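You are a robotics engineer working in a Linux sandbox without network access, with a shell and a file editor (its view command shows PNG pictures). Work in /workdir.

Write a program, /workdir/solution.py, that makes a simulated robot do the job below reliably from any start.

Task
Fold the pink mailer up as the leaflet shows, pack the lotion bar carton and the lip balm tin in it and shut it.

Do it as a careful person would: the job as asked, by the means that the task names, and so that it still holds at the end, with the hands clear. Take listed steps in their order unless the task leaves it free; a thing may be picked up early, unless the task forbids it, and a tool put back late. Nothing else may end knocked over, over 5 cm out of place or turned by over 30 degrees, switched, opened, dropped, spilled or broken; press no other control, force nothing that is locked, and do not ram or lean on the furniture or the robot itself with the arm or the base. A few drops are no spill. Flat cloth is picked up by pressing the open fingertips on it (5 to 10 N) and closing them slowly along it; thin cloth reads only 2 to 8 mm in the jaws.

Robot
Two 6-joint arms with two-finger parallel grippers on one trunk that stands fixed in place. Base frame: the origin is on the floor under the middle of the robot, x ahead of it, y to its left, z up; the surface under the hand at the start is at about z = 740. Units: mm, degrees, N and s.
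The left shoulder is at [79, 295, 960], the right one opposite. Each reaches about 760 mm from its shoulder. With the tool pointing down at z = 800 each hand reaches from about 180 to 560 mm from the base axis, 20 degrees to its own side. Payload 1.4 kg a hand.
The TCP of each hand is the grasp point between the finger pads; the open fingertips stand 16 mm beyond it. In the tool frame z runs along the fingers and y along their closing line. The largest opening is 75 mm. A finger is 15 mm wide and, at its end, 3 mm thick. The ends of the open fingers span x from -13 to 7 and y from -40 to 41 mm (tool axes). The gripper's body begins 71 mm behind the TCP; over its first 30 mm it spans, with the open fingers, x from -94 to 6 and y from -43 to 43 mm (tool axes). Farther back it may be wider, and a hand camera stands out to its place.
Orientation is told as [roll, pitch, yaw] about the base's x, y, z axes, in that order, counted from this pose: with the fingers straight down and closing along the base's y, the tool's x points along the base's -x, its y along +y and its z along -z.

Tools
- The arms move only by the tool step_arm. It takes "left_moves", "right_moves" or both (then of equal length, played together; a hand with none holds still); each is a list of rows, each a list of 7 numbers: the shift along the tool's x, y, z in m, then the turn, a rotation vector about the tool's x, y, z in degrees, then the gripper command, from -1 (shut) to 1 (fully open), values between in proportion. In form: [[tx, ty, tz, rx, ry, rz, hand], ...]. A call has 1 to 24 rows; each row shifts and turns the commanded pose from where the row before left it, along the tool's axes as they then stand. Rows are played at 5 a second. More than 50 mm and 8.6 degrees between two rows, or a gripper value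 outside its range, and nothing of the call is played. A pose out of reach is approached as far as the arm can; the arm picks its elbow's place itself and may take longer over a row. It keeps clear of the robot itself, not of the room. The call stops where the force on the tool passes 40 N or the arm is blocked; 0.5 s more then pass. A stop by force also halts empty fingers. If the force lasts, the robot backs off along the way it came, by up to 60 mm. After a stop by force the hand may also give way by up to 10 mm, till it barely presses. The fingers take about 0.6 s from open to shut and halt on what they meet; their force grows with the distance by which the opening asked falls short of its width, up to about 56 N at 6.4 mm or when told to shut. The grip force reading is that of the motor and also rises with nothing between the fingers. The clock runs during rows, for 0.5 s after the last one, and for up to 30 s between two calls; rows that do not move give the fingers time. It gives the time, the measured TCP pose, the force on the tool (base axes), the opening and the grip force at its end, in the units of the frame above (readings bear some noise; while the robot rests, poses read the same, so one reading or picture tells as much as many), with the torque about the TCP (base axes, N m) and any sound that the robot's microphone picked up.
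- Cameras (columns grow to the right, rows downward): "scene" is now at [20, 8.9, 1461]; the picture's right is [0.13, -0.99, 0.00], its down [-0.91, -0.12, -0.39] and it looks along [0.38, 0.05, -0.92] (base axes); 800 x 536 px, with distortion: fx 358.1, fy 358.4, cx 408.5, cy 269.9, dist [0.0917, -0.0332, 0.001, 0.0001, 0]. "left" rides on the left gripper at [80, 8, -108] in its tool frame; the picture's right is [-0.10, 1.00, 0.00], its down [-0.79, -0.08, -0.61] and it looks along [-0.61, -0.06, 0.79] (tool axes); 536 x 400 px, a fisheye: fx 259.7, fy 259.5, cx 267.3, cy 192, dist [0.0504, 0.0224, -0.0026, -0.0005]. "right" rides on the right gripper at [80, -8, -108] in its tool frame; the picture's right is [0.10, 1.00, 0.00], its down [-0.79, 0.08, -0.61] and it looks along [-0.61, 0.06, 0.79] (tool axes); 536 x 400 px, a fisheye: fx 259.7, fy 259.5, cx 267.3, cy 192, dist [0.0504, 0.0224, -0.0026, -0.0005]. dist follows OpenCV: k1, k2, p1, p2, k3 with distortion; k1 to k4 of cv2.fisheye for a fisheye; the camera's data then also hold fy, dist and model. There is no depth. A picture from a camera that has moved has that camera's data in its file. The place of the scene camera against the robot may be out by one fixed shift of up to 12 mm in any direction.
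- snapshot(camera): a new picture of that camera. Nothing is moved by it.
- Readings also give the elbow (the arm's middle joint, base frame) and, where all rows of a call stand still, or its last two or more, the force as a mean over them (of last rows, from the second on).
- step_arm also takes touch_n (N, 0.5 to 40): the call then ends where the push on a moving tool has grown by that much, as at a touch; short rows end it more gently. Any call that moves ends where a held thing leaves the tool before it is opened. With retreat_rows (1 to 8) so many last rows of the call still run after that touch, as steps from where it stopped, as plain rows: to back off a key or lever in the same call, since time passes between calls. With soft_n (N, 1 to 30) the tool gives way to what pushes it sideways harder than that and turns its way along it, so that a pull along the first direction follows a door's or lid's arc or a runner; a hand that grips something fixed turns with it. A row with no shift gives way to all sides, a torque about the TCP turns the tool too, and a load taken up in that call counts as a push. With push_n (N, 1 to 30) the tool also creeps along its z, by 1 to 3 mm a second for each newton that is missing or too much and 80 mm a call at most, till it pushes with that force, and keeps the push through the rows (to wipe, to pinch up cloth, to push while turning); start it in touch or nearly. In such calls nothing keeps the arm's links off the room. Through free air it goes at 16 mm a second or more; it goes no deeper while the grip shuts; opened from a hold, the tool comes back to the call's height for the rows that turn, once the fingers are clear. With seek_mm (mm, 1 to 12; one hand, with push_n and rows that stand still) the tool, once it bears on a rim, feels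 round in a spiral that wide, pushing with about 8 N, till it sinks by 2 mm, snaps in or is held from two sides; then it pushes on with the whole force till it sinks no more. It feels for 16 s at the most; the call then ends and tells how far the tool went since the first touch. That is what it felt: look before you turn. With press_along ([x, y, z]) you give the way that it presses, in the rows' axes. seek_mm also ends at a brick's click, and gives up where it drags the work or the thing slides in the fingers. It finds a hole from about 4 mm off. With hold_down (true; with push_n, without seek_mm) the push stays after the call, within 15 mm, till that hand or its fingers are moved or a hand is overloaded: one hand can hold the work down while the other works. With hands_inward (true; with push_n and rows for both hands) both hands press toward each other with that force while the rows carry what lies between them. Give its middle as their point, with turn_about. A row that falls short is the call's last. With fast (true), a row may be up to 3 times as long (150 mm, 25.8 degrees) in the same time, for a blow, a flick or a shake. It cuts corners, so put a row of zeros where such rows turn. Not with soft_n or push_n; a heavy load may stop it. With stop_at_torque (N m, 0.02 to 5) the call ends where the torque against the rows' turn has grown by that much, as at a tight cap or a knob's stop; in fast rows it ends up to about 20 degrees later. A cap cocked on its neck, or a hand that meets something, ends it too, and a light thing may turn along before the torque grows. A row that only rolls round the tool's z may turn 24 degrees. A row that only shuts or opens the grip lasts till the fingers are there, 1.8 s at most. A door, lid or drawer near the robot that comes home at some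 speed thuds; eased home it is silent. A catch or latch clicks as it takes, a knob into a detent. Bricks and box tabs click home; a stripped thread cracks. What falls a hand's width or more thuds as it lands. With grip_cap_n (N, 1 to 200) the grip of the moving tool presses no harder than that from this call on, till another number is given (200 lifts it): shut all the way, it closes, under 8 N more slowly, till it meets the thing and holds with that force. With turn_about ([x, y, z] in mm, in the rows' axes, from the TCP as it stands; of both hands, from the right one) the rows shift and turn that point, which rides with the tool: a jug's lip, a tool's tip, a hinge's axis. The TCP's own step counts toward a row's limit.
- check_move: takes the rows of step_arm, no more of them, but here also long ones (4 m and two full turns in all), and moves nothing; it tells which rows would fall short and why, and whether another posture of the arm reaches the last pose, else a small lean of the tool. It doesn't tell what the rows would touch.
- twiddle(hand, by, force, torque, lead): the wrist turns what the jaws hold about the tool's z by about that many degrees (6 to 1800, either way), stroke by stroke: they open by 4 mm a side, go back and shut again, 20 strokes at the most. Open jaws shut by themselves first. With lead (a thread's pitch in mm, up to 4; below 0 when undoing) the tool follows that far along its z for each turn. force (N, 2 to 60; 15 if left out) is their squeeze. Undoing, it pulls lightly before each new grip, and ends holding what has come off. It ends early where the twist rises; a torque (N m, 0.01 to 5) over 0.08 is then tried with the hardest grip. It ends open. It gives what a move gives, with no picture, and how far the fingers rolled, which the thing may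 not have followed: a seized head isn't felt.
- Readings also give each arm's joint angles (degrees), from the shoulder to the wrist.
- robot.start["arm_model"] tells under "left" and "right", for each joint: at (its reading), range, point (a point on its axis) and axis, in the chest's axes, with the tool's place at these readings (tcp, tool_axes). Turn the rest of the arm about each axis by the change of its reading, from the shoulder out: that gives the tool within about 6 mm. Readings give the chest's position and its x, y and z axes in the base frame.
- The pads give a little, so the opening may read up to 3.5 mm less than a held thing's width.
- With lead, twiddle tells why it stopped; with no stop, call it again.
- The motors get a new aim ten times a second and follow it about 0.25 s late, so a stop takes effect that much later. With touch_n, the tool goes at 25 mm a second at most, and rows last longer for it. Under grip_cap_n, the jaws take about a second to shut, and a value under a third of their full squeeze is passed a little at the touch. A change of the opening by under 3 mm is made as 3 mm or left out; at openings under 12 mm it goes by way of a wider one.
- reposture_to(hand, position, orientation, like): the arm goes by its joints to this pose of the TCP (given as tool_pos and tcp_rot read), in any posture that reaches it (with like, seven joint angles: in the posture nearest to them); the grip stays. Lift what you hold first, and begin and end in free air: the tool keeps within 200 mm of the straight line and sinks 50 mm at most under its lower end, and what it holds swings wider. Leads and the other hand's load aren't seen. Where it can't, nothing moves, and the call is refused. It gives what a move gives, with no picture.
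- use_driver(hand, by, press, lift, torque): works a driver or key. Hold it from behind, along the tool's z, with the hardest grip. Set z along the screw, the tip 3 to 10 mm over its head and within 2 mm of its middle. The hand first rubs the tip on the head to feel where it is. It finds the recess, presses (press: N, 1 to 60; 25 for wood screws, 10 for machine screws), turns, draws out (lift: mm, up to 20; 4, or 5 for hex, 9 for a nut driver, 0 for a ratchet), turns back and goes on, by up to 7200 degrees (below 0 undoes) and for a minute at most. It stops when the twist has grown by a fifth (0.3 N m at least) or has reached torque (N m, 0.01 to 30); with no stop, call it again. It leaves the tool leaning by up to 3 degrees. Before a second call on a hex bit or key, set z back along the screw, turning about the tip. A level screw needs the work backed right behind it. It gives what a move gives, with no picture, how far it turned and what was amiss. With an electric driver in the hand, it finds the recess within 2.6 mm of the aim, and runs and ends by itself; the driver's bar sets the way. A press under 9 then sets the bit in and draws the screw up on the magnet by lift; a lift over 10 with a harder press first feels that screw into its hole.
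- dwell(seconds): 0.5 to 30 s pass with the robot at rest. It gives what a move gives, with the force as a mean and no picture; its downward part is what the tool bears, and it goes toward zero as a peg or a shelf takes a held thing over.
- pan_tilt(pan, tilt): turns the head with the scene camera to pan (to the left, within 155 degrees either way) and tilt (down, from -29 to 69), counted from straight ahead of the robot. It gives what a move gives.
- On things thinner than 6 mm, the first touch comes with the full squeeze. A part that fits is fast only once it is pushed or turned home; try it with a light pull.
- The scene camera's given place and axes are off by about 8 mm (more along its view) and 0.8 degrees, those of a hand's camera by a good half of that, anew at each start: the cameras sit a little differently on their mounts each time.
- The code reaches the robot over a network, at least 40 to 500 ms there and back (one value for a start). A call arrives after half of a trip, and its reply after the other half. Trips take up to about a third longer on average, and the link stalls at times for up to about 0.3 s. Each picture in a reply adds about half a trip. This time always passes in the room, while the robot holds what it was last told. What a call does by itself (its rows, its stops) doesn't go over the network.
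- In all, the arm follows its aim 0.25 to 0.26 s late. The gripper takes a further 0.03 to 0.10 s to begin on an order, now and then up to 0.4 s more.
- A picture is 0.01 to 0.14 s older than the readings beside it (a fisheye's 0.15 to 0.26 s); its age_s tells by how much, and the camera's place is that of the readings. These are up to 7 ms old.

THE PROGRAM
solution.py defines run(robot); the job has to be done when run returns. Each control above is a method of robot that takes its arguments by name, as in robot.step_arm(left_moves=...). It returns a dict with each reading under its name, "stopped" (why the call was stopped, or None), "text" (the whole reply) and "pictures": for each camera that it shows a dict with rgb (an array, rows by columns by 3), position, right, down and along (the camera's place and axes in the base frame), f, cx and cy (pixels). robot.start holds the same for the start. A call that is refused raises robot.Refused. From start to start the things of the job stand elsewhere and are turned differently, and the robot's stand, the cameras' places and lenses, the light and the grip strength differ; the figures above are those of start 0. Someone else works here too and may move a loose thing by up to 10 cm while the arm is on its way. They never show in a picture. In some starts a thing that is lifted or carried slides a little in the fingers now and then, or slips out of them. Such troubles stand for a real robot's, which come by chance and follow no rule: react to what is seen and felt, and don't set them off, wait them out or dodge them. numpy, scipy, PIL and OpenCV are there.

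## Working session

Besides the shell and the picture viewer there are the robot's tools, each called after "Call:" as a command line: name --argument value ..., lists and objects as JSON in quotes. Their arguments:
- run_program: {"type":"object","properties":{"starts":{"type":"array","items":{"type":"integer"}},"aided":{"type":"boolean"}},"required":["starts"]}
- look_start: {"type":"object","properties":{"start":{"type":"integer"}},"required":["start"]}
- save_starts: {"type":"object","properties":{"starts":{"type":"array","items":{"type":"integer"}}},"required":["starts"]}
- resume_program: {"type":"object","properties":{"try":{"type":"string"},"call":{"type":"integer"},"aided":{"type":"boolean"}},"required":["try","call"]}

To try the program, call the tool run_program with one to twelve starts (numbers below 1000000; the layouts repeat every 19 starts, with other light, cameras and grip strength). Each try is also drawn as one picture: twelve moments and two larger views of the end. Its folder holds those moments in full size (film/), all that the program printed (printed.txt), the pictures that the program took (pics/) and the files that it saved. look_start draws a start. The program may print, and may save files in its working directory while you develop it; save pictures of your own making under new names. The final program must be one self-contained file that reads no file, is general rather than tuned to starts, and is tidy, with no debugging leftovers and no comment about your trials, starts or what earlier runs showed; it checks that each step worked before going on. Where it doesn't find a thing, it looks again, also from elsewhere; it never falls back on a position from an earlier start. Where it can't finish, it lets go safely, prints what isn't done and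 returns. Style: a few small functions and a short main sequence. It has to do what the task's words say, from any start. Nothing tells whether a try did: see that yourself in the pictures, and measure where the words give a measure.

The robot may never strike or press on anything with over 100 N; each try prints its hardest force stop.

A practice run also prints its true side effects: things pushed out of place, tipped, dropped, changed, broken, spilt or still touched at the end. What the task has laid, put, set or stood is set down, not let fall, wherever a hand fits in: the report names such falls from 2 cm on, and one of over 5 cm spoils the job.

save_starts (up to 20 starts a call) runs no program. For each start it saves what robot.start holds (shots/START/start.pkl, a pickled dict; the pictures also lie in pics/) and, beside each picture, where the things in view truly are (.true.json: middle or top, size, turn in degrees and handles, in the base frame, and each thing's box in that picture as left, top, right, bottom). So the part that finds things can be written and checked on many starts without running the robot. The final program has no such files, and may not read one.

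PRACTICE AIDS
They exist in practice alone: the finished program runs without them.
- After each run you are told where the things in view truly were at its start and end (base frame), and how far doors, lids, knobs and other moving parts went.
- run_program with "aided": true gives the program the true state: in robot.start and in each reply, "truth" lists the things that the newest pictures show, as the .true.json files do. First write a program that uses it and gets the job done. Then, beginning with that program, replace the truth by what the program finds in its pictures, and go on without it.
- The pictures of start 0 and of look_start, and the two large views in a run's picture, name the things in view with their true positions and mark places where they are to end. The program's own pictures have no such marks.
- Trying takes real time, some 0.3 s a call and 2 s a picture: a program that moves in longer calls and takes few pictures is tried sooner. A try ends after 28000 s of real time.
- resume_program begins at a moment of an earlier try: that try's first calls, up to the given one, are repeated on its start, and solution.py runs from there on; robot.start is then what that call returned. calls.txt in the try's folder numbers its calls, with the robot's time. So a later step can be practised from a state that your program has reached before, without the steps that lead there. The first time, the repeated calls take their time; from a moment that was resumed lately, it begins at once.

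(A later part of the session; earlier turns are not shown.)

```bash
cd /workdir && cat src/a_geom.py src/b_arm.py src/c2_box.py
```

```text
import re
from copy import copy
from functools import lru_cache

import cv2
import numpy as np
from scipy.ndimage import map_coordinates
from scipy.optimize import least_squares
from scipy.spatial.transform import Rotation

inv, norm = np.linalg.inv, np.linalg.norm

# ---------------------------------------------------------------- geometry (mm, degrees)

TABLE = 740.0
SIDE = {"left": 1, "right": -1}
OTHER = {"left": "right", "right": "left"}
DOWN = np.diag([-1.0, 1.0, -1.0])
TIP = np.array([2.0, 0.0, 16.0])  # middle of the fingers' ends in the tool frame
LIMITS = np.array([[-148, 173], [-88, 118], [2, 175], [-88, 88], [2, 178], [-118, 118.0]])


def rot(x=0.0, y=0.0, z=0.0):
    """Matrix of a rotation vector."""
    return cv2.Rodrigues(np.radians([float(x), float(y), float(z)]))[0]


def rotvec(R):
    return Rotation.from_matrix(R[:3, :3]).as_rotvec(degrees=True)


def pose(p=(0, 0, 0), R=np.eye(3)):
    T = np.eye(4)
    T[:3, :3], T[:3, 3] = R, p
    return T


def twist(x):
    return pose(x[:3], rot(*x[3:6]))


def untwist(T):
    return np.r_[T[:3, 3], rotvec(T)]


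def apply(T, points):
    return np.asarray(points, float) @ T[:3, :3].T + T[:3, 3]


def between(A, B, t):
    turn = rot(*(t * rotvec(inv(A) @ B)))
    return pose(A[:3, 3] * (1 - t) + B[:3, 3] * t, A[:3, :3] @ turn)


def unit(v):
    return v / (norm(v, axis=-1, keepdims=True) + 1e-12)


def sin(a):
    return np.sin(np.radians(a))


def cos(a):
    return np.cos(np.radians(a))


def atan2(y, x):
    return np.degrees(np.arctan2(y, x))


def forward(side, q):
    """TCP pose of the ideal arm."""
    s = SIDE[side]
    yaw = rot(z=-s * q[0])
    pitch = rot(y=q[1] + q[2] + q[3] - 180)
    wrist = (rot(y=q[1]) @ [0, 0, 264] + rot(y=q[1] + q[2] - 90) @ [245, 0, 60]
             + pitch @ [0, 0, -74] + [20, 0, 0])
    R = yaw @ pitch @ rot(x=s * (q[4] - 90)) @ rot(z=s * q[5]) @ DOWN
    return pose([60, 300 * s, 960] + yaw @ wrist + R @ [44, 0, 166.3], R)


def inverse(side, T):
    """Joint angles of the ideal arm; NaN where the pose is too far away."""
    s = SIDE[side]
    wrist = apply(T, [-44, 0, -166.3]) - [60, 300 * s, 960]
    yaw = atan2(wrist[1], wrist[0])
    R = rot(z=-yaw) @ T[:3, :3] @ DOWN
    pitch, roll = atan2(R[0, 2], R[2, 2]), atan2(-R[1, 2], np.hypot(R[1, 0], R[1, 1]))
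    x, _, z = rot(z=-yaw) @ wrist - [20, 0, 0] - rot(y=pitch) @ [0, 0, -74]
    fore = np.hypot(245, 60)
    c = (x * x + z * z - 264 ** 2 - fore ** 2) / (2 * 264 * fore)
    if abs(c) > 1:
        return np.full(6, np.nan)
    bend = np.degrees(np.arccos(c))
    q2 = atan2(x, z) - atan2(fore * sin(bend), 264 + fore * c)
    q3 = bend + atan2(60, 245)
    return np.array([-s * yaw, q2, q3, pitch + 180 - q2 - q3, 90 + s * roll, s * atan2(R[1, 0], R[1, 1])])


def weight_torque(q):
    """Rough torque (N m) that the arm's own weight puts on each joint."""
    wrist = -1.2 * sin(q[1] + q[2] + q[3] - 180)
    elbow = 4.9 * sin(q[1] + q[2] - 13.8) + wrist
    return np.array([0, 8.3 * sin(q[1]) + elbow, elbow, wrist, 0, 0])


# ---------------------------------------------------------------- arms

class Failed(Exception):
    """A step could not be done."""


class Arm:
    """One arm: what it was told, what it reads, and how its true pose differs from that."""

    STIFFNESS = np.radians([80, 80, 80, 10, 10, 10])  # N m per degree
    # errors: 4 joint offsets, 6 of the base, 6 of the camera's mount, 3 of flex, 2 of backlash, 1 of roll
    USUAL = np.r_[np.zeros(16), 0.05, 0.0, 0.4, 0.18, 0.05, 0]
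    SPREAD = np.r_[1, 1, 4, 4, 10, 10, 8, 1, 1, 2, 4, 4, 4, 0.5, 0.5, 0.5, 0.04, 0.05, 0.3, 0.1, 0.05, 3]

    def __init__(self, side, start):
        self.side = side
        self.errors = self.USUAL.copy()
        self.drag = np.ones(6)    # friction of each joint, against the usual
        self.droop = np.zeros(6)  # where each joint rests, against its command
        self.way = np.zeros(6)    # the way each joint last went, -1 to 1
        self.force = np.zeros(6)
        self.opening = 75.0
        self.read(start)
        self.sent = self.reading
        self.mount = inv(self.reading) @ camera_pose(start["pictures"][side])
        self.goal = self.where()

    def read(self, reply):
        R = Rotation.from_euler("xyz", reply[self.side + "_tcp_rot"], degrees=True).as_matrix()
        self.reading = pose(reply[self.side + "_tool_pos"], R @ DOWN)
        self.q = inverse(self.side, self.reading)
        self.width = reply[self.side + "_grip_width"]

    def base(self, errors):
        foot = pose([60, 300 * SIDE[self.side], 960])
        return foot @ twist(errors[4:10]) @ inv(foot)

    @staticmethod
    def joint_error(errors, q, way):
        return (np.r_[0, errors[:4], 0] + np.r_[0, errors[16:19], 0, 0] * weight_torque(q)
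                - np.r_[errors[19:21], 0, 0, 0, 0] * way + np.r_[0, 0, 0, 0, 0, errors[21]])

    def true_tool(self, q, way, errors):
        return self.base(errors) @ forward(self.side, q + self.joint_error(errors, q, way))

    def loaded_way(self):
        return np.tanh(5 * (inverse(self.side, self.sent) - self.q))

    def where(self):
        """True pose of the fingers' ends."""
        lag = inverse(self.side, self.sent) + self.droop - self.q
        friction = self.drag * self.usual_friction(self.q)
        flex = 0.085 * (lag - np.clip(lag, -friction, friction))
        return self.true_tool(self.q - flex, self.loaded_way(), self.errors) @ pose(TIP)

    def camera(self):
        return self.where() @ pose(-TIP) @ self.mount @ twist(self.errors[10:16])

    def joints_for(self, tip):
        """Readings at which the fingers' ends are truly at this pose, backlash aside."""
        q = inverse(self.side, inv(self.base(self.errors)) @ tip @ pose(-TIP))
        return q - self.joint_error(self.errors, q, np.zeros(6))

    def ease(self, tip):
        """How far the joints are from their ends at this pose."""
        q = self.joints_for(tip)
        return np.nan_to_num(np.r_[q - LIMITS[:, 0], LIMITS[:, 1] - q, q[2] - 18].min(), nan=-90)

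    def within_limits(self, tip):
        """The same place, with the hand turned as far as its wrist allows."""
        for _ in range(5):
            q = self.joints_for(tip)
            allowed = np.r_[q[:3], np.clip(q, LIMITS[:, 0] + 3, LIMITS[:, 1] - 3)[3:]]
            if not 0.2 < norm(q - allowed) < 20:
                break
            tip = pose(tip[:3, 3], self.true_tool(allowed, np.zeros(6), self.errors)[:3, :3])
        return tip

    def lag(self):
        """From where the fingers' ends are to where they should be."""
        return (self.goal - self.where())[:3, 3]

    @staticmethod
    def usual_friction(q):
        return np.array([0.27, 0.15, 0.25, 0.55, 0.7, 0.52]) + [0, 0.125, 0.13, 0.35, 0, 0] * abs(weight_torque(q))

    def give(self, q, force):
        """Joint offsets that make the soft joints press with this force and torque at the fingers' ends."""
        if not np.any(force):
            return np.zeros(6)
        here = forward(self.side, q) @ pose(TIP)
        moved = [forward(self.side, q + d) @ pose(TIP) for d in np.eye(6) * 0.1]
        levers = np.array([np.r_[(T - here)[:3, 3], np.radians(rotvec(T @ inv(here)))] for T in moved])
        return levers @ force / np.radians(100) / self.STIFFNESS

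    def row(self, tip, force, opening, trim=0):
        """The row that takes the fingers' ends to a true pose, friction allowed for."""
        tip = self.within_limits(tip)
        q = self.joints_for(tip)
        if self.ease(tip) < 0:
            raise Failed("a pose is out of the %s arm's reach" % self.side)
        self.way = np.clip(self.way + (q - self.joints_for(self.goal)) / 0.12, -1, 1)
        lead = 0.92 * self.drag * self.usual_friction(q) + np.r_[self.errors[19:21], 0, 0, 0, 0]
        aim = q + lead * self.way - self.droop + self.give(q, force) + trim
        self.goal, self.force, self.opening = tip, force, opening
        return forward(self.side, np.clip(aim, LIMITS[:, 0] + 0.5, LIMITS[:, 1] - 0.5))


class Body:
    """Both arms and the cameras."""

    def __init__(self, robot):
        self.robot = robot
        self.arms = {side: Arm(side, robot.start) for side in SIDE}
        self.head = np.eye(4)  # error of the scene camera's given pose
        self.sounds = ""

    def __getitem__(self, side):
        return self.arms[side]

    def take(self, reply):
        for arm in self.arms.values():
            arm.read(reply)
        self.reply = reply
        self.sounds += " ".join(line for line in reply["text"].splitlines() if "click" in line)

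    def reposture(self, side, tool):
        """Go to a TCP pose by the joints; afterwards the commanded pose is known exactly."""
        angles = Rotation.from_matrix(tool[:3, :3] @ DOWN).as_euler("xyz", degrees=True)
        self.take(self.robot.reposture_to(hand=side, position=tool[:3, 3].tolist(), orientation=angles.tolist()))
        arm = self[side]
        arm.sent, arm.force = tool, np.zeros(6)
        arm.way, arm.goal = arm.loaded_way(), arm.where()

    def play(self, aims, **options):
        """Send commanded poses: a list of {side: (pose, opening)}."""
        knocks = 0
        while aims:
            rows, owners = {side: [] for side in aims[0]}, []
            while len(owners) < 24 and sum(owners) < len(aims):
                aim = aims[sum(owners)]
                steps = {side: inv(self[side].sent) @ T for side, (T, _) in aim.items()}
                parts = 1 + int(max(max(norm(D[:3, 3]) / 48, norm(rotvec(D)) / 8.3) for D in steps.values()))
                for side, whole in steps.items():
                    D = between(np.eye(4), whole, 1 / parts)
                    rows[side].append(np.r_[D[:3, 3] / 1000, rotvec(D), min(aim[side][1] / 37.5 - 1, 1)].tolist())
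                    self[side].sent = self[side].sent @ D
                owners.append(parts == 1)
            self.take(self.robot.step_arm(**{side + "_moves": r for side, r in rows.items()}, **options))
            stop = self.reply["stopped"] or ("a row fell short" if "short" in self.reply["text"] else None)
            if stop:
                log("  STOP", stop)  # DEV
                knocks += "force" in stop
                aims = self.resume(stop, aims, owners, knocks)
            else:
                aims = aims[sum(owners):]

    def resume(self, stop, aims, owners, knocks):
        """A stop takes the pressure off both hands. Gives the aims that are left, if the stop was a harmless one."""
        before = {side: (arm.sent, arm.opening) for side, arm in self.arms.items()}
        for arm in self.arms.values():
            arm.sent = arm.reading
        brief = "force" in stop and knocks <= 2 and max(norm(self.reply[s + "_contact_force"]) for s in SIDE) < 30
        row = re.search(r"row (\d+)", stop)
        if not row or not (brief or "left the tool" in stop):
            for arm in self.arms.values():
                arm.goal, arm.force = arm.where(), np.zeros(6)
            raise Failed("a move ended early: %s" % stop)
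        aims = [{**before, **aim} for aim in aims[sum(owners[:int(row[1]) - 1]):]]
        return [{side: (between(self[side].sent, T, t), opening) for side, (T, opening) in aims[0].items()}
                for t in (0.1, 0.2, 0.3, 0.45, 0.6, 0.8)] + aims

    def move(self, speed=25, rest=1, **paths):
        """Lead the hands through their lists of waypoints together, at so many mm a row."""
        paths = {side: p if isinstance(p, list) else [p] for side, p in paths.items()}
        aims = []
        for k in range(max(map(len, paths.values()))):
            legs = {}
            for side, path in paths.items():
                arm, to = self[side], path[min(k, len(path) - 1)]
                legs[side] = Way(arm.goal, arm.opening, arm.force), to
            count = int(np.ceil(max(a.rows_to(b, speed) for a, b in legs.values())))
            for t in np.arange(1, count + 1) / count:
                points = {side: a.toward(b, t) for side, (a, b) in legs.items()}
                aims.append({side: (self[side].row(p.tip, p.force, p.opening), p.opening) for side, p in points.items()})
        self.play(aims + aims[-1:] * rest)

    def cap_grip(self, side, force):
        """Set the most force that a hand squeezes with."""
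        self.play([{side: (self[side].sent, self[side].opening)}], grip_cap_n=force)

    def settle(self, *sides, within=0.7, tries=4):
        """Work off what friction leaves between the goal and the readings (in free air)."""
        trims = {side: np.zeros(6) for side in sides}
        for _ in range(tries):
            aim = {}
            for side in sides:
                arm = self[side]
                if norm((arm.where() - arm.goal)[:3, 3]) > within:
                    miss = arm.joints_for(arm.goal) - arm.joints_for(arm.where())
                    off = abs(miss) > [0.05, 0.05, 0.06, 0.1, 0.12, 0.3]
                    back = off & (miss * arm.way <= 0)
                    trims[side] = np.where(back, 0, trims[side] + off * (abs(arm.way) == 1) * np.clip(miss, -1, 1))
                    arm.way = np.where(off, np.sign(miss), arm.way)
                    aim[side] = arm.row(arm.goal, arm.force, arm.opening, trims[side]), arm.opening
            if not aim:
                return
            self.play([aim] * 2)

    def look(self, camera):
        data = self.robot.snapshot(camera=camera)["pictures"][camera]
        return View(data, camera_pose(data) @ self.head if camera == "scene" else self[camera].camera())


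class Way:
    """A waypoint: true pose of the fingers' ends, their opening, and the force (N, then N mm) that they press with."""

    def __init__(self, tip, opening=None, force=(0, 0, 0)):
        self.tip, self.opening, self.force = tip, opening, np.r_[force, np.zeros(6 - len(force))]

    def rows_to(self, other, speed):
        D = inv(self.tip) @ other.tip
        gap = 0 if other.opening is None else abs(other.opening - self.opening)
        return max(1, norm(D[:3, 3]) / speed, norm(rotvec(D)) / min(7, 1 + speed / 2),
                   norm((other.force - self.force)[:3]) / 3, gap / 25)

    def toward(self, other, t):
        opening = self.opening if other.opening is None else self.opening + t * (other.opening - self.opening)
        return Way(between(self.tip, other.tip, t), opening, self.force + t * (other.force - self.force))


# ---------------------------------------------------------------- the mailer

def both_halves(half):
    return half + [(x, -y) for x, y in half[::-1]]


# The flat blank: x runs from the front wall to the lid, y to the left, from the middle of the base.
# For each panel: the one it hangs on, a point of the crease, and its outline.
PANELS = {
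    "base": (None, (0, 0), both_halves([(51.6, 88.4), (-51.6, 88.4)])),
    "front": ("base", (-51.6, 0), both_halves([(-51.6, 85), (-112, 85), (-112, 11), (-104, 8), (-101, 2)])),
    "back": ("base", (51.6, 0), both_halves([(112.7, 85), (51.6, 85)])),
    "lid": ("back", (112.7, 0), both_halves([(212, 77), (112.7, 77)])),
    "tuck": ("lid", (212, 0), both_halves([(268, 53), (265.3, 63), (258, 70.3), (248, 73), (212, 73)]))}
for name, parent, crease, outline in [
        ("front ear", "front", 85, [(-55, 85), (-60, 133.5), (-94.5, 133.5), (-109, 109), (-111, 85)]),
        ("back ear", "back", 85, [(111, 85), (109, 109), (94.5, 133.5), (60, 133.5), (55, 85)]),
        ("outer", "base", 88.4, [(53.5, 88.4), (53.5, 149.3), (-53.5, 149.3), (-53.5, 88.4)]),
        ("top", "%s outer", 149.3, [(50, 149.3), (49.5, 156.2), (-49.5, 156.2), (-50, 149.3)]),
        ("inner", "%s top", 156.2, [(49.5, 156.2), (46.5, 215.5), (-46.5, 215.5), (-49.5, 156.2)]),
        ("wing", "lid", 77, [(207, 77), (186.5, 130.5), (157, 130.5), (138, 116.5), (118.5, 92), (114, 77)])]:
    for side, s in SIDE.items():
        PANELS[side + " " + name] = parent.replace("%s", side), (0, s * crease), [(x, s * y) for x, y in outline][::s]


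WORK = pose([423, 0, TABLE])                # where both arms reach all round the mailer
CLOSING = pose([406, 0, TABLE], rot(z=-4))  # where the right hand gets over the tuck flap


def mirrored(side, T):
    """A pose that is given for the left hand, for either hand."""
    flip = np.diag([1, SIDE[side], 1, 1])
    return flip @ T @ flip


@lru_cache(1000)
def hinge(panel, angle):
    x, y = PANELS[panel][1]
    turn = rot(*angle * unit(np.array([y, -x, 0.0])))
    return pose([x, y, 0] - turn @ [x, y, 0], turn)


class Mailer:
    """Where the mailer's base lies and how far each crease is folded."""

    def __init__(self, place):
        self.place, self.angles = place, dict.fromkeys(PANELS, 0.0)
        self.locked = set()  # the creases that the side walls hold

    def bent(self, angles, place=None):
        other = copy(self)
        other.place, other.angles = self.place if place is None else place, {**self.angles, **angles}
        return other

    def frames(self):
        """For each panel, what takes its points from the middle plane of the flat blank into the room."""
        frames = {"base": self.place @ pose([0, 0, 1.5])}
        for panel in list(PANELS)[1:]:
            frames[panel] = frames[PANELS[panel][0]] @ hinge(panel, self.angles[panel])
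        return np.array(list(frames.values()))

    def frame(self, panel):
        return self.frames()[list(PANELS).index(panel)]

    def way(self, side, panel, point, R, opening=None, force=(0, 0, 0)):
        """A waypoint against a panel, given as for the left hand; the force is in the base's axes."""
        push = self.place[:3, :3] @ (np.array(force) * [1, SIDE[side], 1])
        return Way(self.frame(panel) @ mirrored(side, pose(point, R)), opening, push)

    def touch(self, side, panel, point, R, opening, force=(0, 0, 0)):
        """Like way, but the hand's axes are in those of the base, and the point is for one finger's end."""
        way = self.way(side, "base", -R[:, 1] * (opening / 2 + 1.5 * np.sign(opening)), R, abs(opening), force)
        way.tip[:3, 3] += apply(self.frame(panel), np.array(point) * [1, SIDE[side], 1]) - self.frame("base")[:3, 3]
        return way
```

```bash
cd /workdir && cat src/c_view.py src/c_watch.py src/d_cal.py
```

```text
# ---------------------------------------------------------------- pictures

def camera_pose(data):
    axes = np.array([data["right"], data["down"], data["along"]]).T
    return pose(data["position"], Rotation.from_matrix(axes).as_matrix())


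class View:
    """A picture with its lens and the pose of its camera."""

    def __init__(self, data, camera):
        self.data, self.camera, self.given = data, camera, camera
        self.spread = np.repeat([3, 0.7] if data["model"] == "fisheye" else [0.2, 0.02], 3)
        self.rgb = cv2.GaussianBlur(np.asarray(data["rgb"], np.float32), (0, 0), 0.8)
        self.pink = (self.rgb[..., 0] - self.rgb[..., 1]) / (self.rgb[..., 0] + 25)
        self.light = self.rgb.max(-1)
        table = self.rgb[..., 1] >= np.percentile(self.rgb[..., 1], 85)
        self.white = np.median(self.rgb[table], axis=0)
        lit = np.clip(self.light / self.white.max() * 5 - 1.5, 0, 1)
        # 1 on the card, -1 beside it, 0 on the black hands, which may hide it
        self.card = np.clip((self.pink - np.median(self.pink[table]) - 0.11) / 0.07, -lit, 1)

    def project(self, points, camera=None):
        x, y, z = np.moveaxis(apply(inv(self.camera if camera is None else camera), points), -1, 0)
        k = self.data["dist"]
        if self.data["model"] == "fisheye":
            r = np.hypot(x, y) + 1e-9
            t = np.arctan2(r, z)
            s = t * np.polyval([k[3], k[2], k[1], k[0], 1], np.minimum(t * t, 2.6)) / r
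            a, b = x * s, y * s
        else:
            x, y = x / z, y / z
            r2 = x * x + y * y
            s = np.polyval([k[4], k[1], k[0], 1], np.minimum(r2, 2.5))
            a = x * s + 2 * k[2] * x * y + k[3] * (r2 + 2 * x * x)
            b = y * s + 2 * k[3] * x * y + k[2] * (r2 + 2 * y * y)
        return np.stack([self.data["f"] * a + self.data["cx"], self.data["fy"] * b + self.data["cy"]], -1)


def sample(image, pixels):
    return map_coordinates(image, [pixels[..., 1], pixels[..., 0]], order=1, cval=np.nan)


# Half of the flat blank's outline. x runs from the front wall to the lid, y to the left.
OUTLINE = [
    [(268, 0), (268, 53), (266.5, 60.7), (262.1, 67.1), (255.7, 71.5), (248, 73), (214, 73)],
    [(206.5, 79), (186.5, 130.5), (157, 130.5), (147, 124), (138, 116.5), (126.5, 104), (118.5, 92), (115, 82)],
    [(111, 87), (109, 109), (94.5, 133.5), (60, 133.5)], [(53.5, 137), (53.5, 148)],
    [(49.5, 152), (46.5, 215.5), (12, 215.5)], [(-12, 215.5), (-46.5, 215.5), (-49.5, 152)],
    [(-53.5, 148), (-53.5, 137)], [(-60, 133.5), (-94.5, 133.5), (-109, 109), (-111, 87)],
    [(-112, 84), (-112, 13)]]


def outline_points():
    """Points along the flat blank's edge and their outward normals."""
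    points, normals = [], []
    for line in map(np.array, OUTLINE):
        for a, b in zip(line, line[1:]):
            count, along = max(1, int(norm(b - a) / 5)), unit(b - a)
            for t in (np.arange(count) + 0.5) / count:
                for s in (1, -1):
                    points.append([*(a + t * (b - a)) * [1, s], 2.5])
                    normals.append([along[1], -s * along[0], 0])
    return np.array(points), np.array(normals)


def outline_edges(view, blank, reach):
    """Where the picture shows the flat blank's edge: model points, their pixels, the edge's normals there."""
    points, normals = outline_points()
    at, out, along = (view.project(apply(blank, points + d)) for d in (0, normals, np.cross([0, 0, 1], normals)))
    across = unit((along - at)[:, ::-1] * [1, -1])
    across *= np.sign((across * (out - at)).sum(1))[:, None]
    steps = np.arange(-reach - 3, reach + 3.1, 0.5)
    lines = at[:, None] + across[:, None] * steps[:, None]
    pink, light = sample(view.pink, lines), np.nan_to_num(sample(view.light, lines))
    clear = np.minimum(light[:, :-12], light[:, 12:]) > 0.4 * np.percentile(light, 85)
    drop = np.nan_to_num((pink[:, 3:-9] - pink[:, 9:-3]) * clear)
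    near = abs(np.arange(drop.shape[1]) - drop.argmax(1)[:, None]) < 6
    weights = np.maximum(drop - 0.5 * drop.max(1)[:, None], 0) * near
    shift = weights @ steps[6:-6] / (weights.sum(1) + 1e-9)
    seen = drop.max(1) > 0.035
    return apply(blank, points[seen]), (at + across * shift[:, None])[seen], across[seen]


def edge_misses(view, edges, camera):
    points, pixels, across = edges
    return ((view.project(points, camera) - pixels) * across).sum(1)


def lock_on_blank(view, blank, reaches=(40, 25, 15, 8, 4, 3)):
    """Correct the view's camera pose by the flat blank's outline; gives the edges, or None if they don't fit."""
    for reach in reaches:
        edges = outline_edges(view, blank, reach)
        fit = least_squares(lambda x: np.r_[edge_misses(view, edges, view.camera @ twist(x)), 0.05 * x],
                            np.zeros(6), loss="cauchy", f_scale=reach / 5)
        view.camera = view.camera @ twist(fit.x)
    return edges if (abs(fit.fun[:-6]) < 0.7).sum() > max(50, 0.6 * len(edges[0])) else None


def top_view(view, height, x, y, step):
    """The picture as a map of the level plane at this height, and the place of each of its cells."""
    grid = np.stack(np.meshgrid(np.arange(*x, step), np.arange(*y, step), [height], indexing="ij"), -1)[:, :, 0]
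    pixels = view.project(grid).astype(np.float32)
    return cv2.remap(view.rgb, pixels[..., 0], pixels[..., 1], cv2.INTER_LINEAR), grid


def find_blank(view):
    """Pose of the flat blank in a scene picture, or None."""
    image, grid = top_view(view, TABLE + 3, x=(-120, 900), y=(-600, 600), step=4.0)
    pink = np.clip((image[..., 0] - image[..., 1]) / (image[..., 0] + 25), 0, 0.25)
    half = np.concatenate(OUTLINE)
    shape = np.r_[half, half[::-1] * [1, -1]]
    best = 0.5, None
    for yaw in range(-180, 180, 3):
        stencil = np.zeros((141, 141), np.float32)
        corners = shape @ rot(z=yaw)[:2, :2].T / 4 + 70
        cv2.fillPoly(stencil, [np.round(corners[:, ::-1] * 16).astype(np.int32)], 1, shift=4)
        _, score, _, (col, row) = cv2.minMaxLoc(cv2.matchTemplate(pink, stencil, cv2.TM_CCOEFF_NORMED))
        if score > best[0]:
            best = score, pose([*grid[row + 70, col + 70, :2], TABLE], rot(z=yaw))
    blank = best[1]
    if blank is None:
        return None
    for reach in (8, 4, 3):
        points, pixels, across = outline_edges(view, blank, reach)
        local = apply(inv(blank), points)
        fit = least_squares(lambda x: edge_misses(view, (apply(blank @ slide(x), local), pixels, across), None),
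                            np.zeros(3), loss="cauchy", f_scale=reach / 3)
        blank = blank @ slide(fit.x)
    return blank


def slide(x):
    """A shift and a turn on the table."""
    return pose([x[0], x[1], 0], rot(z=x[2]))


FINGER_ENDS = np.array([[6.5, -38.4, 16], [6.5, 38.4, 16]])


def finger_end_pixels(views, mount):
    """Where a hand's camera shows the ends of its open fingers."""
    image = np.percentile([v.rgb[..., 0] for v in views], 70, axis=0)
    found = []
    for end in FINGER_ENDS:
        at, behind = views[0].project([end, end - [4, 0, 20]], mount)
        along = unit(at - behind)
        across = along[::-1] * [-1, 1]
        a, b = np.meshgrid(np.arange(-45, 35, 0.25), np.arange(-35, 35, 0.25), indexing="ij")
        patch = sample(image, at + a[..., None] * along + b[..., None] * across)
        dark = patch < np.percentile(patch, [2, 65]).mean()
        labels = cv2.connectedComponents(dark.astype(np.uint8))[1]
        finger = labels == np.bincount(labels[0][dark[0]]).argmax()
        top = a[finger & (finger.sum(1) >= 8)[:, None]].max()
        found.append(at + top * along + b[finger & (a > top - 5)].mean() * across)
    return np.array(found)


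# ---------------------------------------------------------------- watching the mailer

def rims():
    """Points along the outline of every panel: its number, the point, and the outward normal."""
    rows = []
    for k, (_, _, outline) in enumerate(PANELS.values()):
        corners = np.c_[outline, np.zeros(len(outline))]
        for a, b in zip(corners, np.roll(corners, -1, 0)):
            count = 1 + int(norm(b - a) / 5)
            rows += [(k, a + (b - a) * (i + 0.5) / count, np.cross(unit(b - a), [0, 0, 1])) for i in range(count)]
    return [np.array(column) for column in zip(*rows)]


def panel_map():
    """The flat blank in cells of half a millimetre, each with its panel's number."""
    cells = np.full((1200, 1200), 99, np.uint8)
    for k, (_, _, outline) in enumerate(PANELS.values()):
        cv2.fillPoly(cells, [np.int32(2 * np.array(outline) + 600.5)], k)
    return cells.T


RIM_PANELS, RIM_POINTS, RIM_NORMALS = rims()
PANEL_MAP = panel_map()


def placed(frames, panels, points):
    return np.einsum("nij,nj->ni", frames[panels, :3, :3], points) + frames[panels, :3, 3]


def first_hits(frames, eye, points):
    """How far behind each point the ray through it first meets a panel; infinite if it meets none."""
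    back = inv(frames)
    start, rays = back[:, None, :3, :3] @ eye + back[:, None, :3, 3], (points - eye) @ frames[:, :3, :3]
    t = -start[..., 2] / (rays[..., 2] + 1e-9)
    x, y = np.moveaxis(np.clip(2 * (start + t[..., None] * rays)[..., :2] + 600.5, 0, 1199).astype(int), -1, 0)
    met = PANEL_MAP[x, y] == np.arange(len(frames))[:, None]
    return (np.where(met, t, np.inf).min(0) - 1) * norm(points - eye, axis=1)


class Drawing:
    """How a view would show the rims of the panels, and which of them lie on the mailer's outline."""

    def __init__(self, view, box):
        frames, eye = box.frames(), view.camera[:3, 3]
        points = placed(frames, RIM_PANELS, RIM_POINTS)
        outward, faces = placed(frames, RIM_PANELS, RIM_POINTS + RIM_NORMALS) - points, frames[RIM_PANELS, :3, 2]
        along = np.cross(faces, outward)
        aside = unit(np.cross(along, points - eye))
        aside *= np.sign((aside * outward).sum(1))[:, None]
        self.points = RIM_POINTS + np.outer(np.tanh(5 * (aside * faces).sum(1)), [0, 0, 1.2])  # the card's thickness
        at = placed(frames, RIM_PANELS, self.points)
        self.view, self.pixels = view, view.project(at)
        step = view.project(at + along) - self.pixels
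        self.across, self.length = unit(step[:, ::-1] * [1, -1]), 5 * norm(step, axis=1)
        self.across *= np.sign((self.across * (view.project(at + aside) - self.pixels)).sum(1))[:, None]
        beside, farther = (first_hits(frames, eye, points + d * aside) for d in (2, 5))
        self.outline = np.isinf(beside) & np.isinf(farther)
        self.inner = (beside > 8) & (farther > 8) & ~self.outline

    def agreement(self):
        """Pink pixels that are covered, less bare ones, and a reward for inner edges that the picture shows."""
        cover = np.zeros(self.view.card.shape, np.uint8)
        for k in range(len(PANELS)):
            cv2.fillPoly(cover, [np.int32(self.pixels[RIM_PANELS == k] * 16)], 1, shift=4)
        lines = self.pixels[self.inner, None] + self.across[self.inner, None] * np.array([[-2.3], [-0.7], [1.3]])
        pink, light = sample(self.view.pink, lines), sample(self.view.light, lines)
        contrast = np.tanh((np.ptp(pink, axis=1) / 0.08) ** 2 + (np.ptp(np.log(light + 10), axis=1) / 0.25) ** 2)
        on_card = np.clip(sample(self.view.card, lines)[:, ::2].min(1) * 3, 0, 1)
        return self.view.card[cover > 0].sum() + 5 * np.nansum((contrast - 0.4) * on_card * self.length[self.inner])

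    def edges(self, reach):
        """Where the picture shows the outline: panels, their points, the pixels, and the edge's normals there."""
        k = np.flatnonzero(self.outline)
        pixels, seen = find_edges(self.view, self.pixels[k], self.across[k], reach)
        return RIM_PANELS[k[seen]], self.points[k[seen]], pixels[seen], self.across[k[seen]]


def find_edges(view, pixels, across, reach):
    """Along these short lines, where pink card ends and something light begins, and whether it does."""
    steps = np.arange(-reach - 3, reach + 3.1, 0.5)
    lines = pixels[:, None] + across[:, None] * steps[:, None]
    pink, card = sample(view.pink, lines), sample(view.card, lines)
    drop = np.nan_to_num((pink[:, 3:-9] - pink[:, 9:-3]) * (card[:, :-12] > 0) * (card[:, 12:] < -0.2))
    best = (drop / (1 + (steps[6:-6] / reach) ** 2)).argmax(1)
    weights = np.maximum(drop - 0.5 * drop.max(1)[:, None], 0) * (abs(np.arange(drop.shape[1]) - best[:, None]) < 6)
    return pixels + across * (weights @ steps[6:-6] / (weights.sum(1) + 1e-9))[:, None], drop.max(1) > 0.035


def fit_outline(views, box, loose, reaches):
    """Fit the mailer's place, the loose creases ({name: how loose}) and the hand cameras to the outline."""
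    spread = np.r_[20, 20, 10, list(loose.values()), np.concatenate([view.spread for view in views])]

    def state(x):
        for view, errors in zip(views, x[3 + len(loose):].reshape(-1, 6)):
            view.camera = view.given @ twist(errors)
        return box.bent({name: box.angles[name] + d for name, d in zip(loose, x[3:])}, box.place @ slide(x))

    def misses(x):
        frames = state(x).frames()
        pixels = np.concatenate([edge_misses(view, (placed(frames, *found[:2]), *found[2:]), None)
                                 for view, found in zip(views, edges)])
        scale = max(0.7, reach / 4)
        return np.r_[0.5 * scale * np.sign(pixels) * np.sqrt(np.log1p((pixels / scale) ** 2)), x / spread]
    x = np.r_[np.zeros(3 + len(loose)), np.concatenate([untwist(inv(view.given) @ view.camera) for view in views])]
    for reach in reaches:
        edges = [Drawing(view, state(x)).edges(reach) for view in views]
        x = least_squares(misses, x, x_scale=spread, method="lm", max_nfev=4 * len(x)).x
    return state(x)


def likeliest(views, boxes):
    return max(boxes, key=lambda box: sum(Drawing(view, box).agreement() for view in views))


def fit_mailer(views, box, creases):
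    """The mailer as the views show it, or None. These creases may be anywhere, the others about where they were."""
    loose = {name: 6 for name, angle in box.angles.items() if abs(angle) > 3 and name not in box.locked}
    loose.update(dict.fromkeys(creases, 20))
    for step in (16, 6, 3):
        before = box
        for axis in np.diag([1, 1, 0.25])[[0, 1, 2, 0]]:
            box = likeliest(views, [box.bent({}, box.place @ slide(k * step * axis)) for k in range(-6, 7)])
        for name in creases:
            box = likeliest(views, [box] + [box.bent({name: angle}) for angle in range(*crease_range(name), 6)])
        box = fit_outline(views, box, loose, (14, 7, 3))
        if step < 16 and max(abs(box.angles[name] - before.angles[name]) for name in PANELS) < 3:
            break
    drawings = [Drawing(view, box) for view in views]
    shown = sum((abs(sample(d.view.card, d.pixels + 3 * d.across))[d.outline] > 0.2).sum() for d in drawings)
    box.fit = sum(len(d.edges(1.5)[0]) for d in drawings) / (shown + 20)  # DEV
    return box if sum(len(d.edges(1.5)[0]) for d in drawings) > 0.5 * (shown + 20) else None


def crease_range(name):
    return (-42, 130) if "ear" in name or "wing" in name or name == "tuck" else (-24, 91) if name == "lid" else (0, 103)


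# ---------------------------------------------------------------- getting ready

def parked(side):
    return pose([300, 400 * SIDE[side], 930], DOWN)


def hand(heading=0.0, lean=0.0, roll=0.0):
    """Tool axes: the fingers lean from straight down toward the heading and are rolled about themselves."""
    return rot(z=heading) @ rot(y=-lean) @ rot(z=roll) @ DOWN


def locate_blank(body):
    """Find the flat blank with the scene camera, and correct that camera by it."""
    for pan, tilt in ((0, 62), (0, 50), (20, 60), (-20, 60)):
        body.take(body.robot.pan_tilt(pan=pan, tilt=tilt))
        view = body.look("scene")
        blank = find_blank(view)
        given = view.camera
        if blank is not None and lock_on_blank(view, blank, (6, 4, 3)):
            body.head = body.head @ inv(given) @ view.camera
            return blank
    raise Failed("the flat mailer was not found")


# Poses that take the left hand through its working postures: fingertips' place and height, heading, lean, roll.
SURVEY = [((420, 160, 130), -40, 10, 0), ((440, 180, 70), -80, 35, -10), ((400, 140, 60), -90, 40, 60),
          ((470, 90, 70), -90, 25, 85), ((430, 100, 110), -50, 0, 50), ((450, 0, 70), 20, 20, -30),
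          ((400, -40, 90), -45, 25, -25), ((360, 10, 60), -60, 0, -50), ((350, 70, 70), -20, 30, -65),
          ((410, 50, 120), -75, 15, 0), ((480, 120, 60), -30, 20, 20), ((420, 90, 60), -130, 20, 80)]


def survey(body, side):
    """Pictures from a hand's camera, each with the arm's joint angles and the way that they went."""
    arm, shots, rests = body[side], [], []
    for (x, y, z), *axes in SURVEY:
        body.move(**{side: Way(mirrored(side, pose([x, y, TABLE + z], hand(*axes))), 75)}, speed=35, rest=3)
        rests.append((arm.q - inverse(side, arm.sent), arm.way * arm.usual_friction(arm.q), abs(arm.way) == 1))
        shots.append((body.look(side), arm.q, arm.loaded_way()))
    body.move(**{side: Way(parked(side))}, speed=40, rest=0)
    lag, friction, valid = map(np.array, zip(*rests))
    for j in range(6):
        def misses(x):
            return np.r_[((x[0] - x[1] * friction[:, j] - lag[:, j]) * valid[:, j]), 0.5 * x[0], 0.3 * (x[1] - 1)]
        arm.droop[j], arm.drag[j] = least_squares(misses, [0, 1], loss="soft_l1", f_scale=0.15).x
    return shots


def calibrate(arm, shots, blank):
    """Learn an arm's errors from its camera's views of the flat blank."""
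    ends = finger_end_pixels([view for view, _, _ in shots], arm.mount)
    for reaches in ((40, 25, 15, 8, 4, 3), (12, 6, 4, 3)):
        good = []
        for view, q, way in shots:
            view.camera = arm.true_tool(q, way, arm.errors) @ arm.mount @ twist(arm.errors[10:16])
            edges = lock_on_blank(view, blank, reaches)
            if edges:
                good.append((view, [part[abs(edge_misses(view, edges, None)) < 1] for part in edges], q, way))
        while len(good) >= 4:
            errors, misfits = fit_errors(arm, good, ends)
            log(arm.side, np.round(misfits * 100).astype(int))  # DEV
            if misfits.max() < 1.2:
                arm.errors = errors
                break
            good.pop(misfits.argmax())
    if len(good) < 6:
        raise Failed("the %s hand's camera did not see the mailer well enough" % arm.side)
    log(arm.side, arm.errors, arm.droop, arm.drag)  # DEV
    arm.goal = arm.where()


def fit_errors(arm, shots, ends):
    """The errors that fit the views best, and by how many pixels each view is then off."""
    def view_misses(errors):
        mount = arm.mount @ twist(errors[10:16])
        return [edge_misses(view, edges, arm.true_tool(q, way, errors) @ mount) for view, edges, q, way in shots]

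    def misses(errors):
        fingers = shots[0][0].project(FINGER_ENDS, arm.mount @ twist(errors[10:16])) - ends
        return np.r_[0.35 * np.concatenate(view_misses(errors)), (errors - arm.USUAL) / arm.SPREAD, 3 * fingers.ravel()]
    errors = least_squares(misses, arm.errors, x_scale=arm.SPREAD, max_nfev=12).x
    return errors, np.array([np.median(abs(part)) for part in view_misses(errors)])
```

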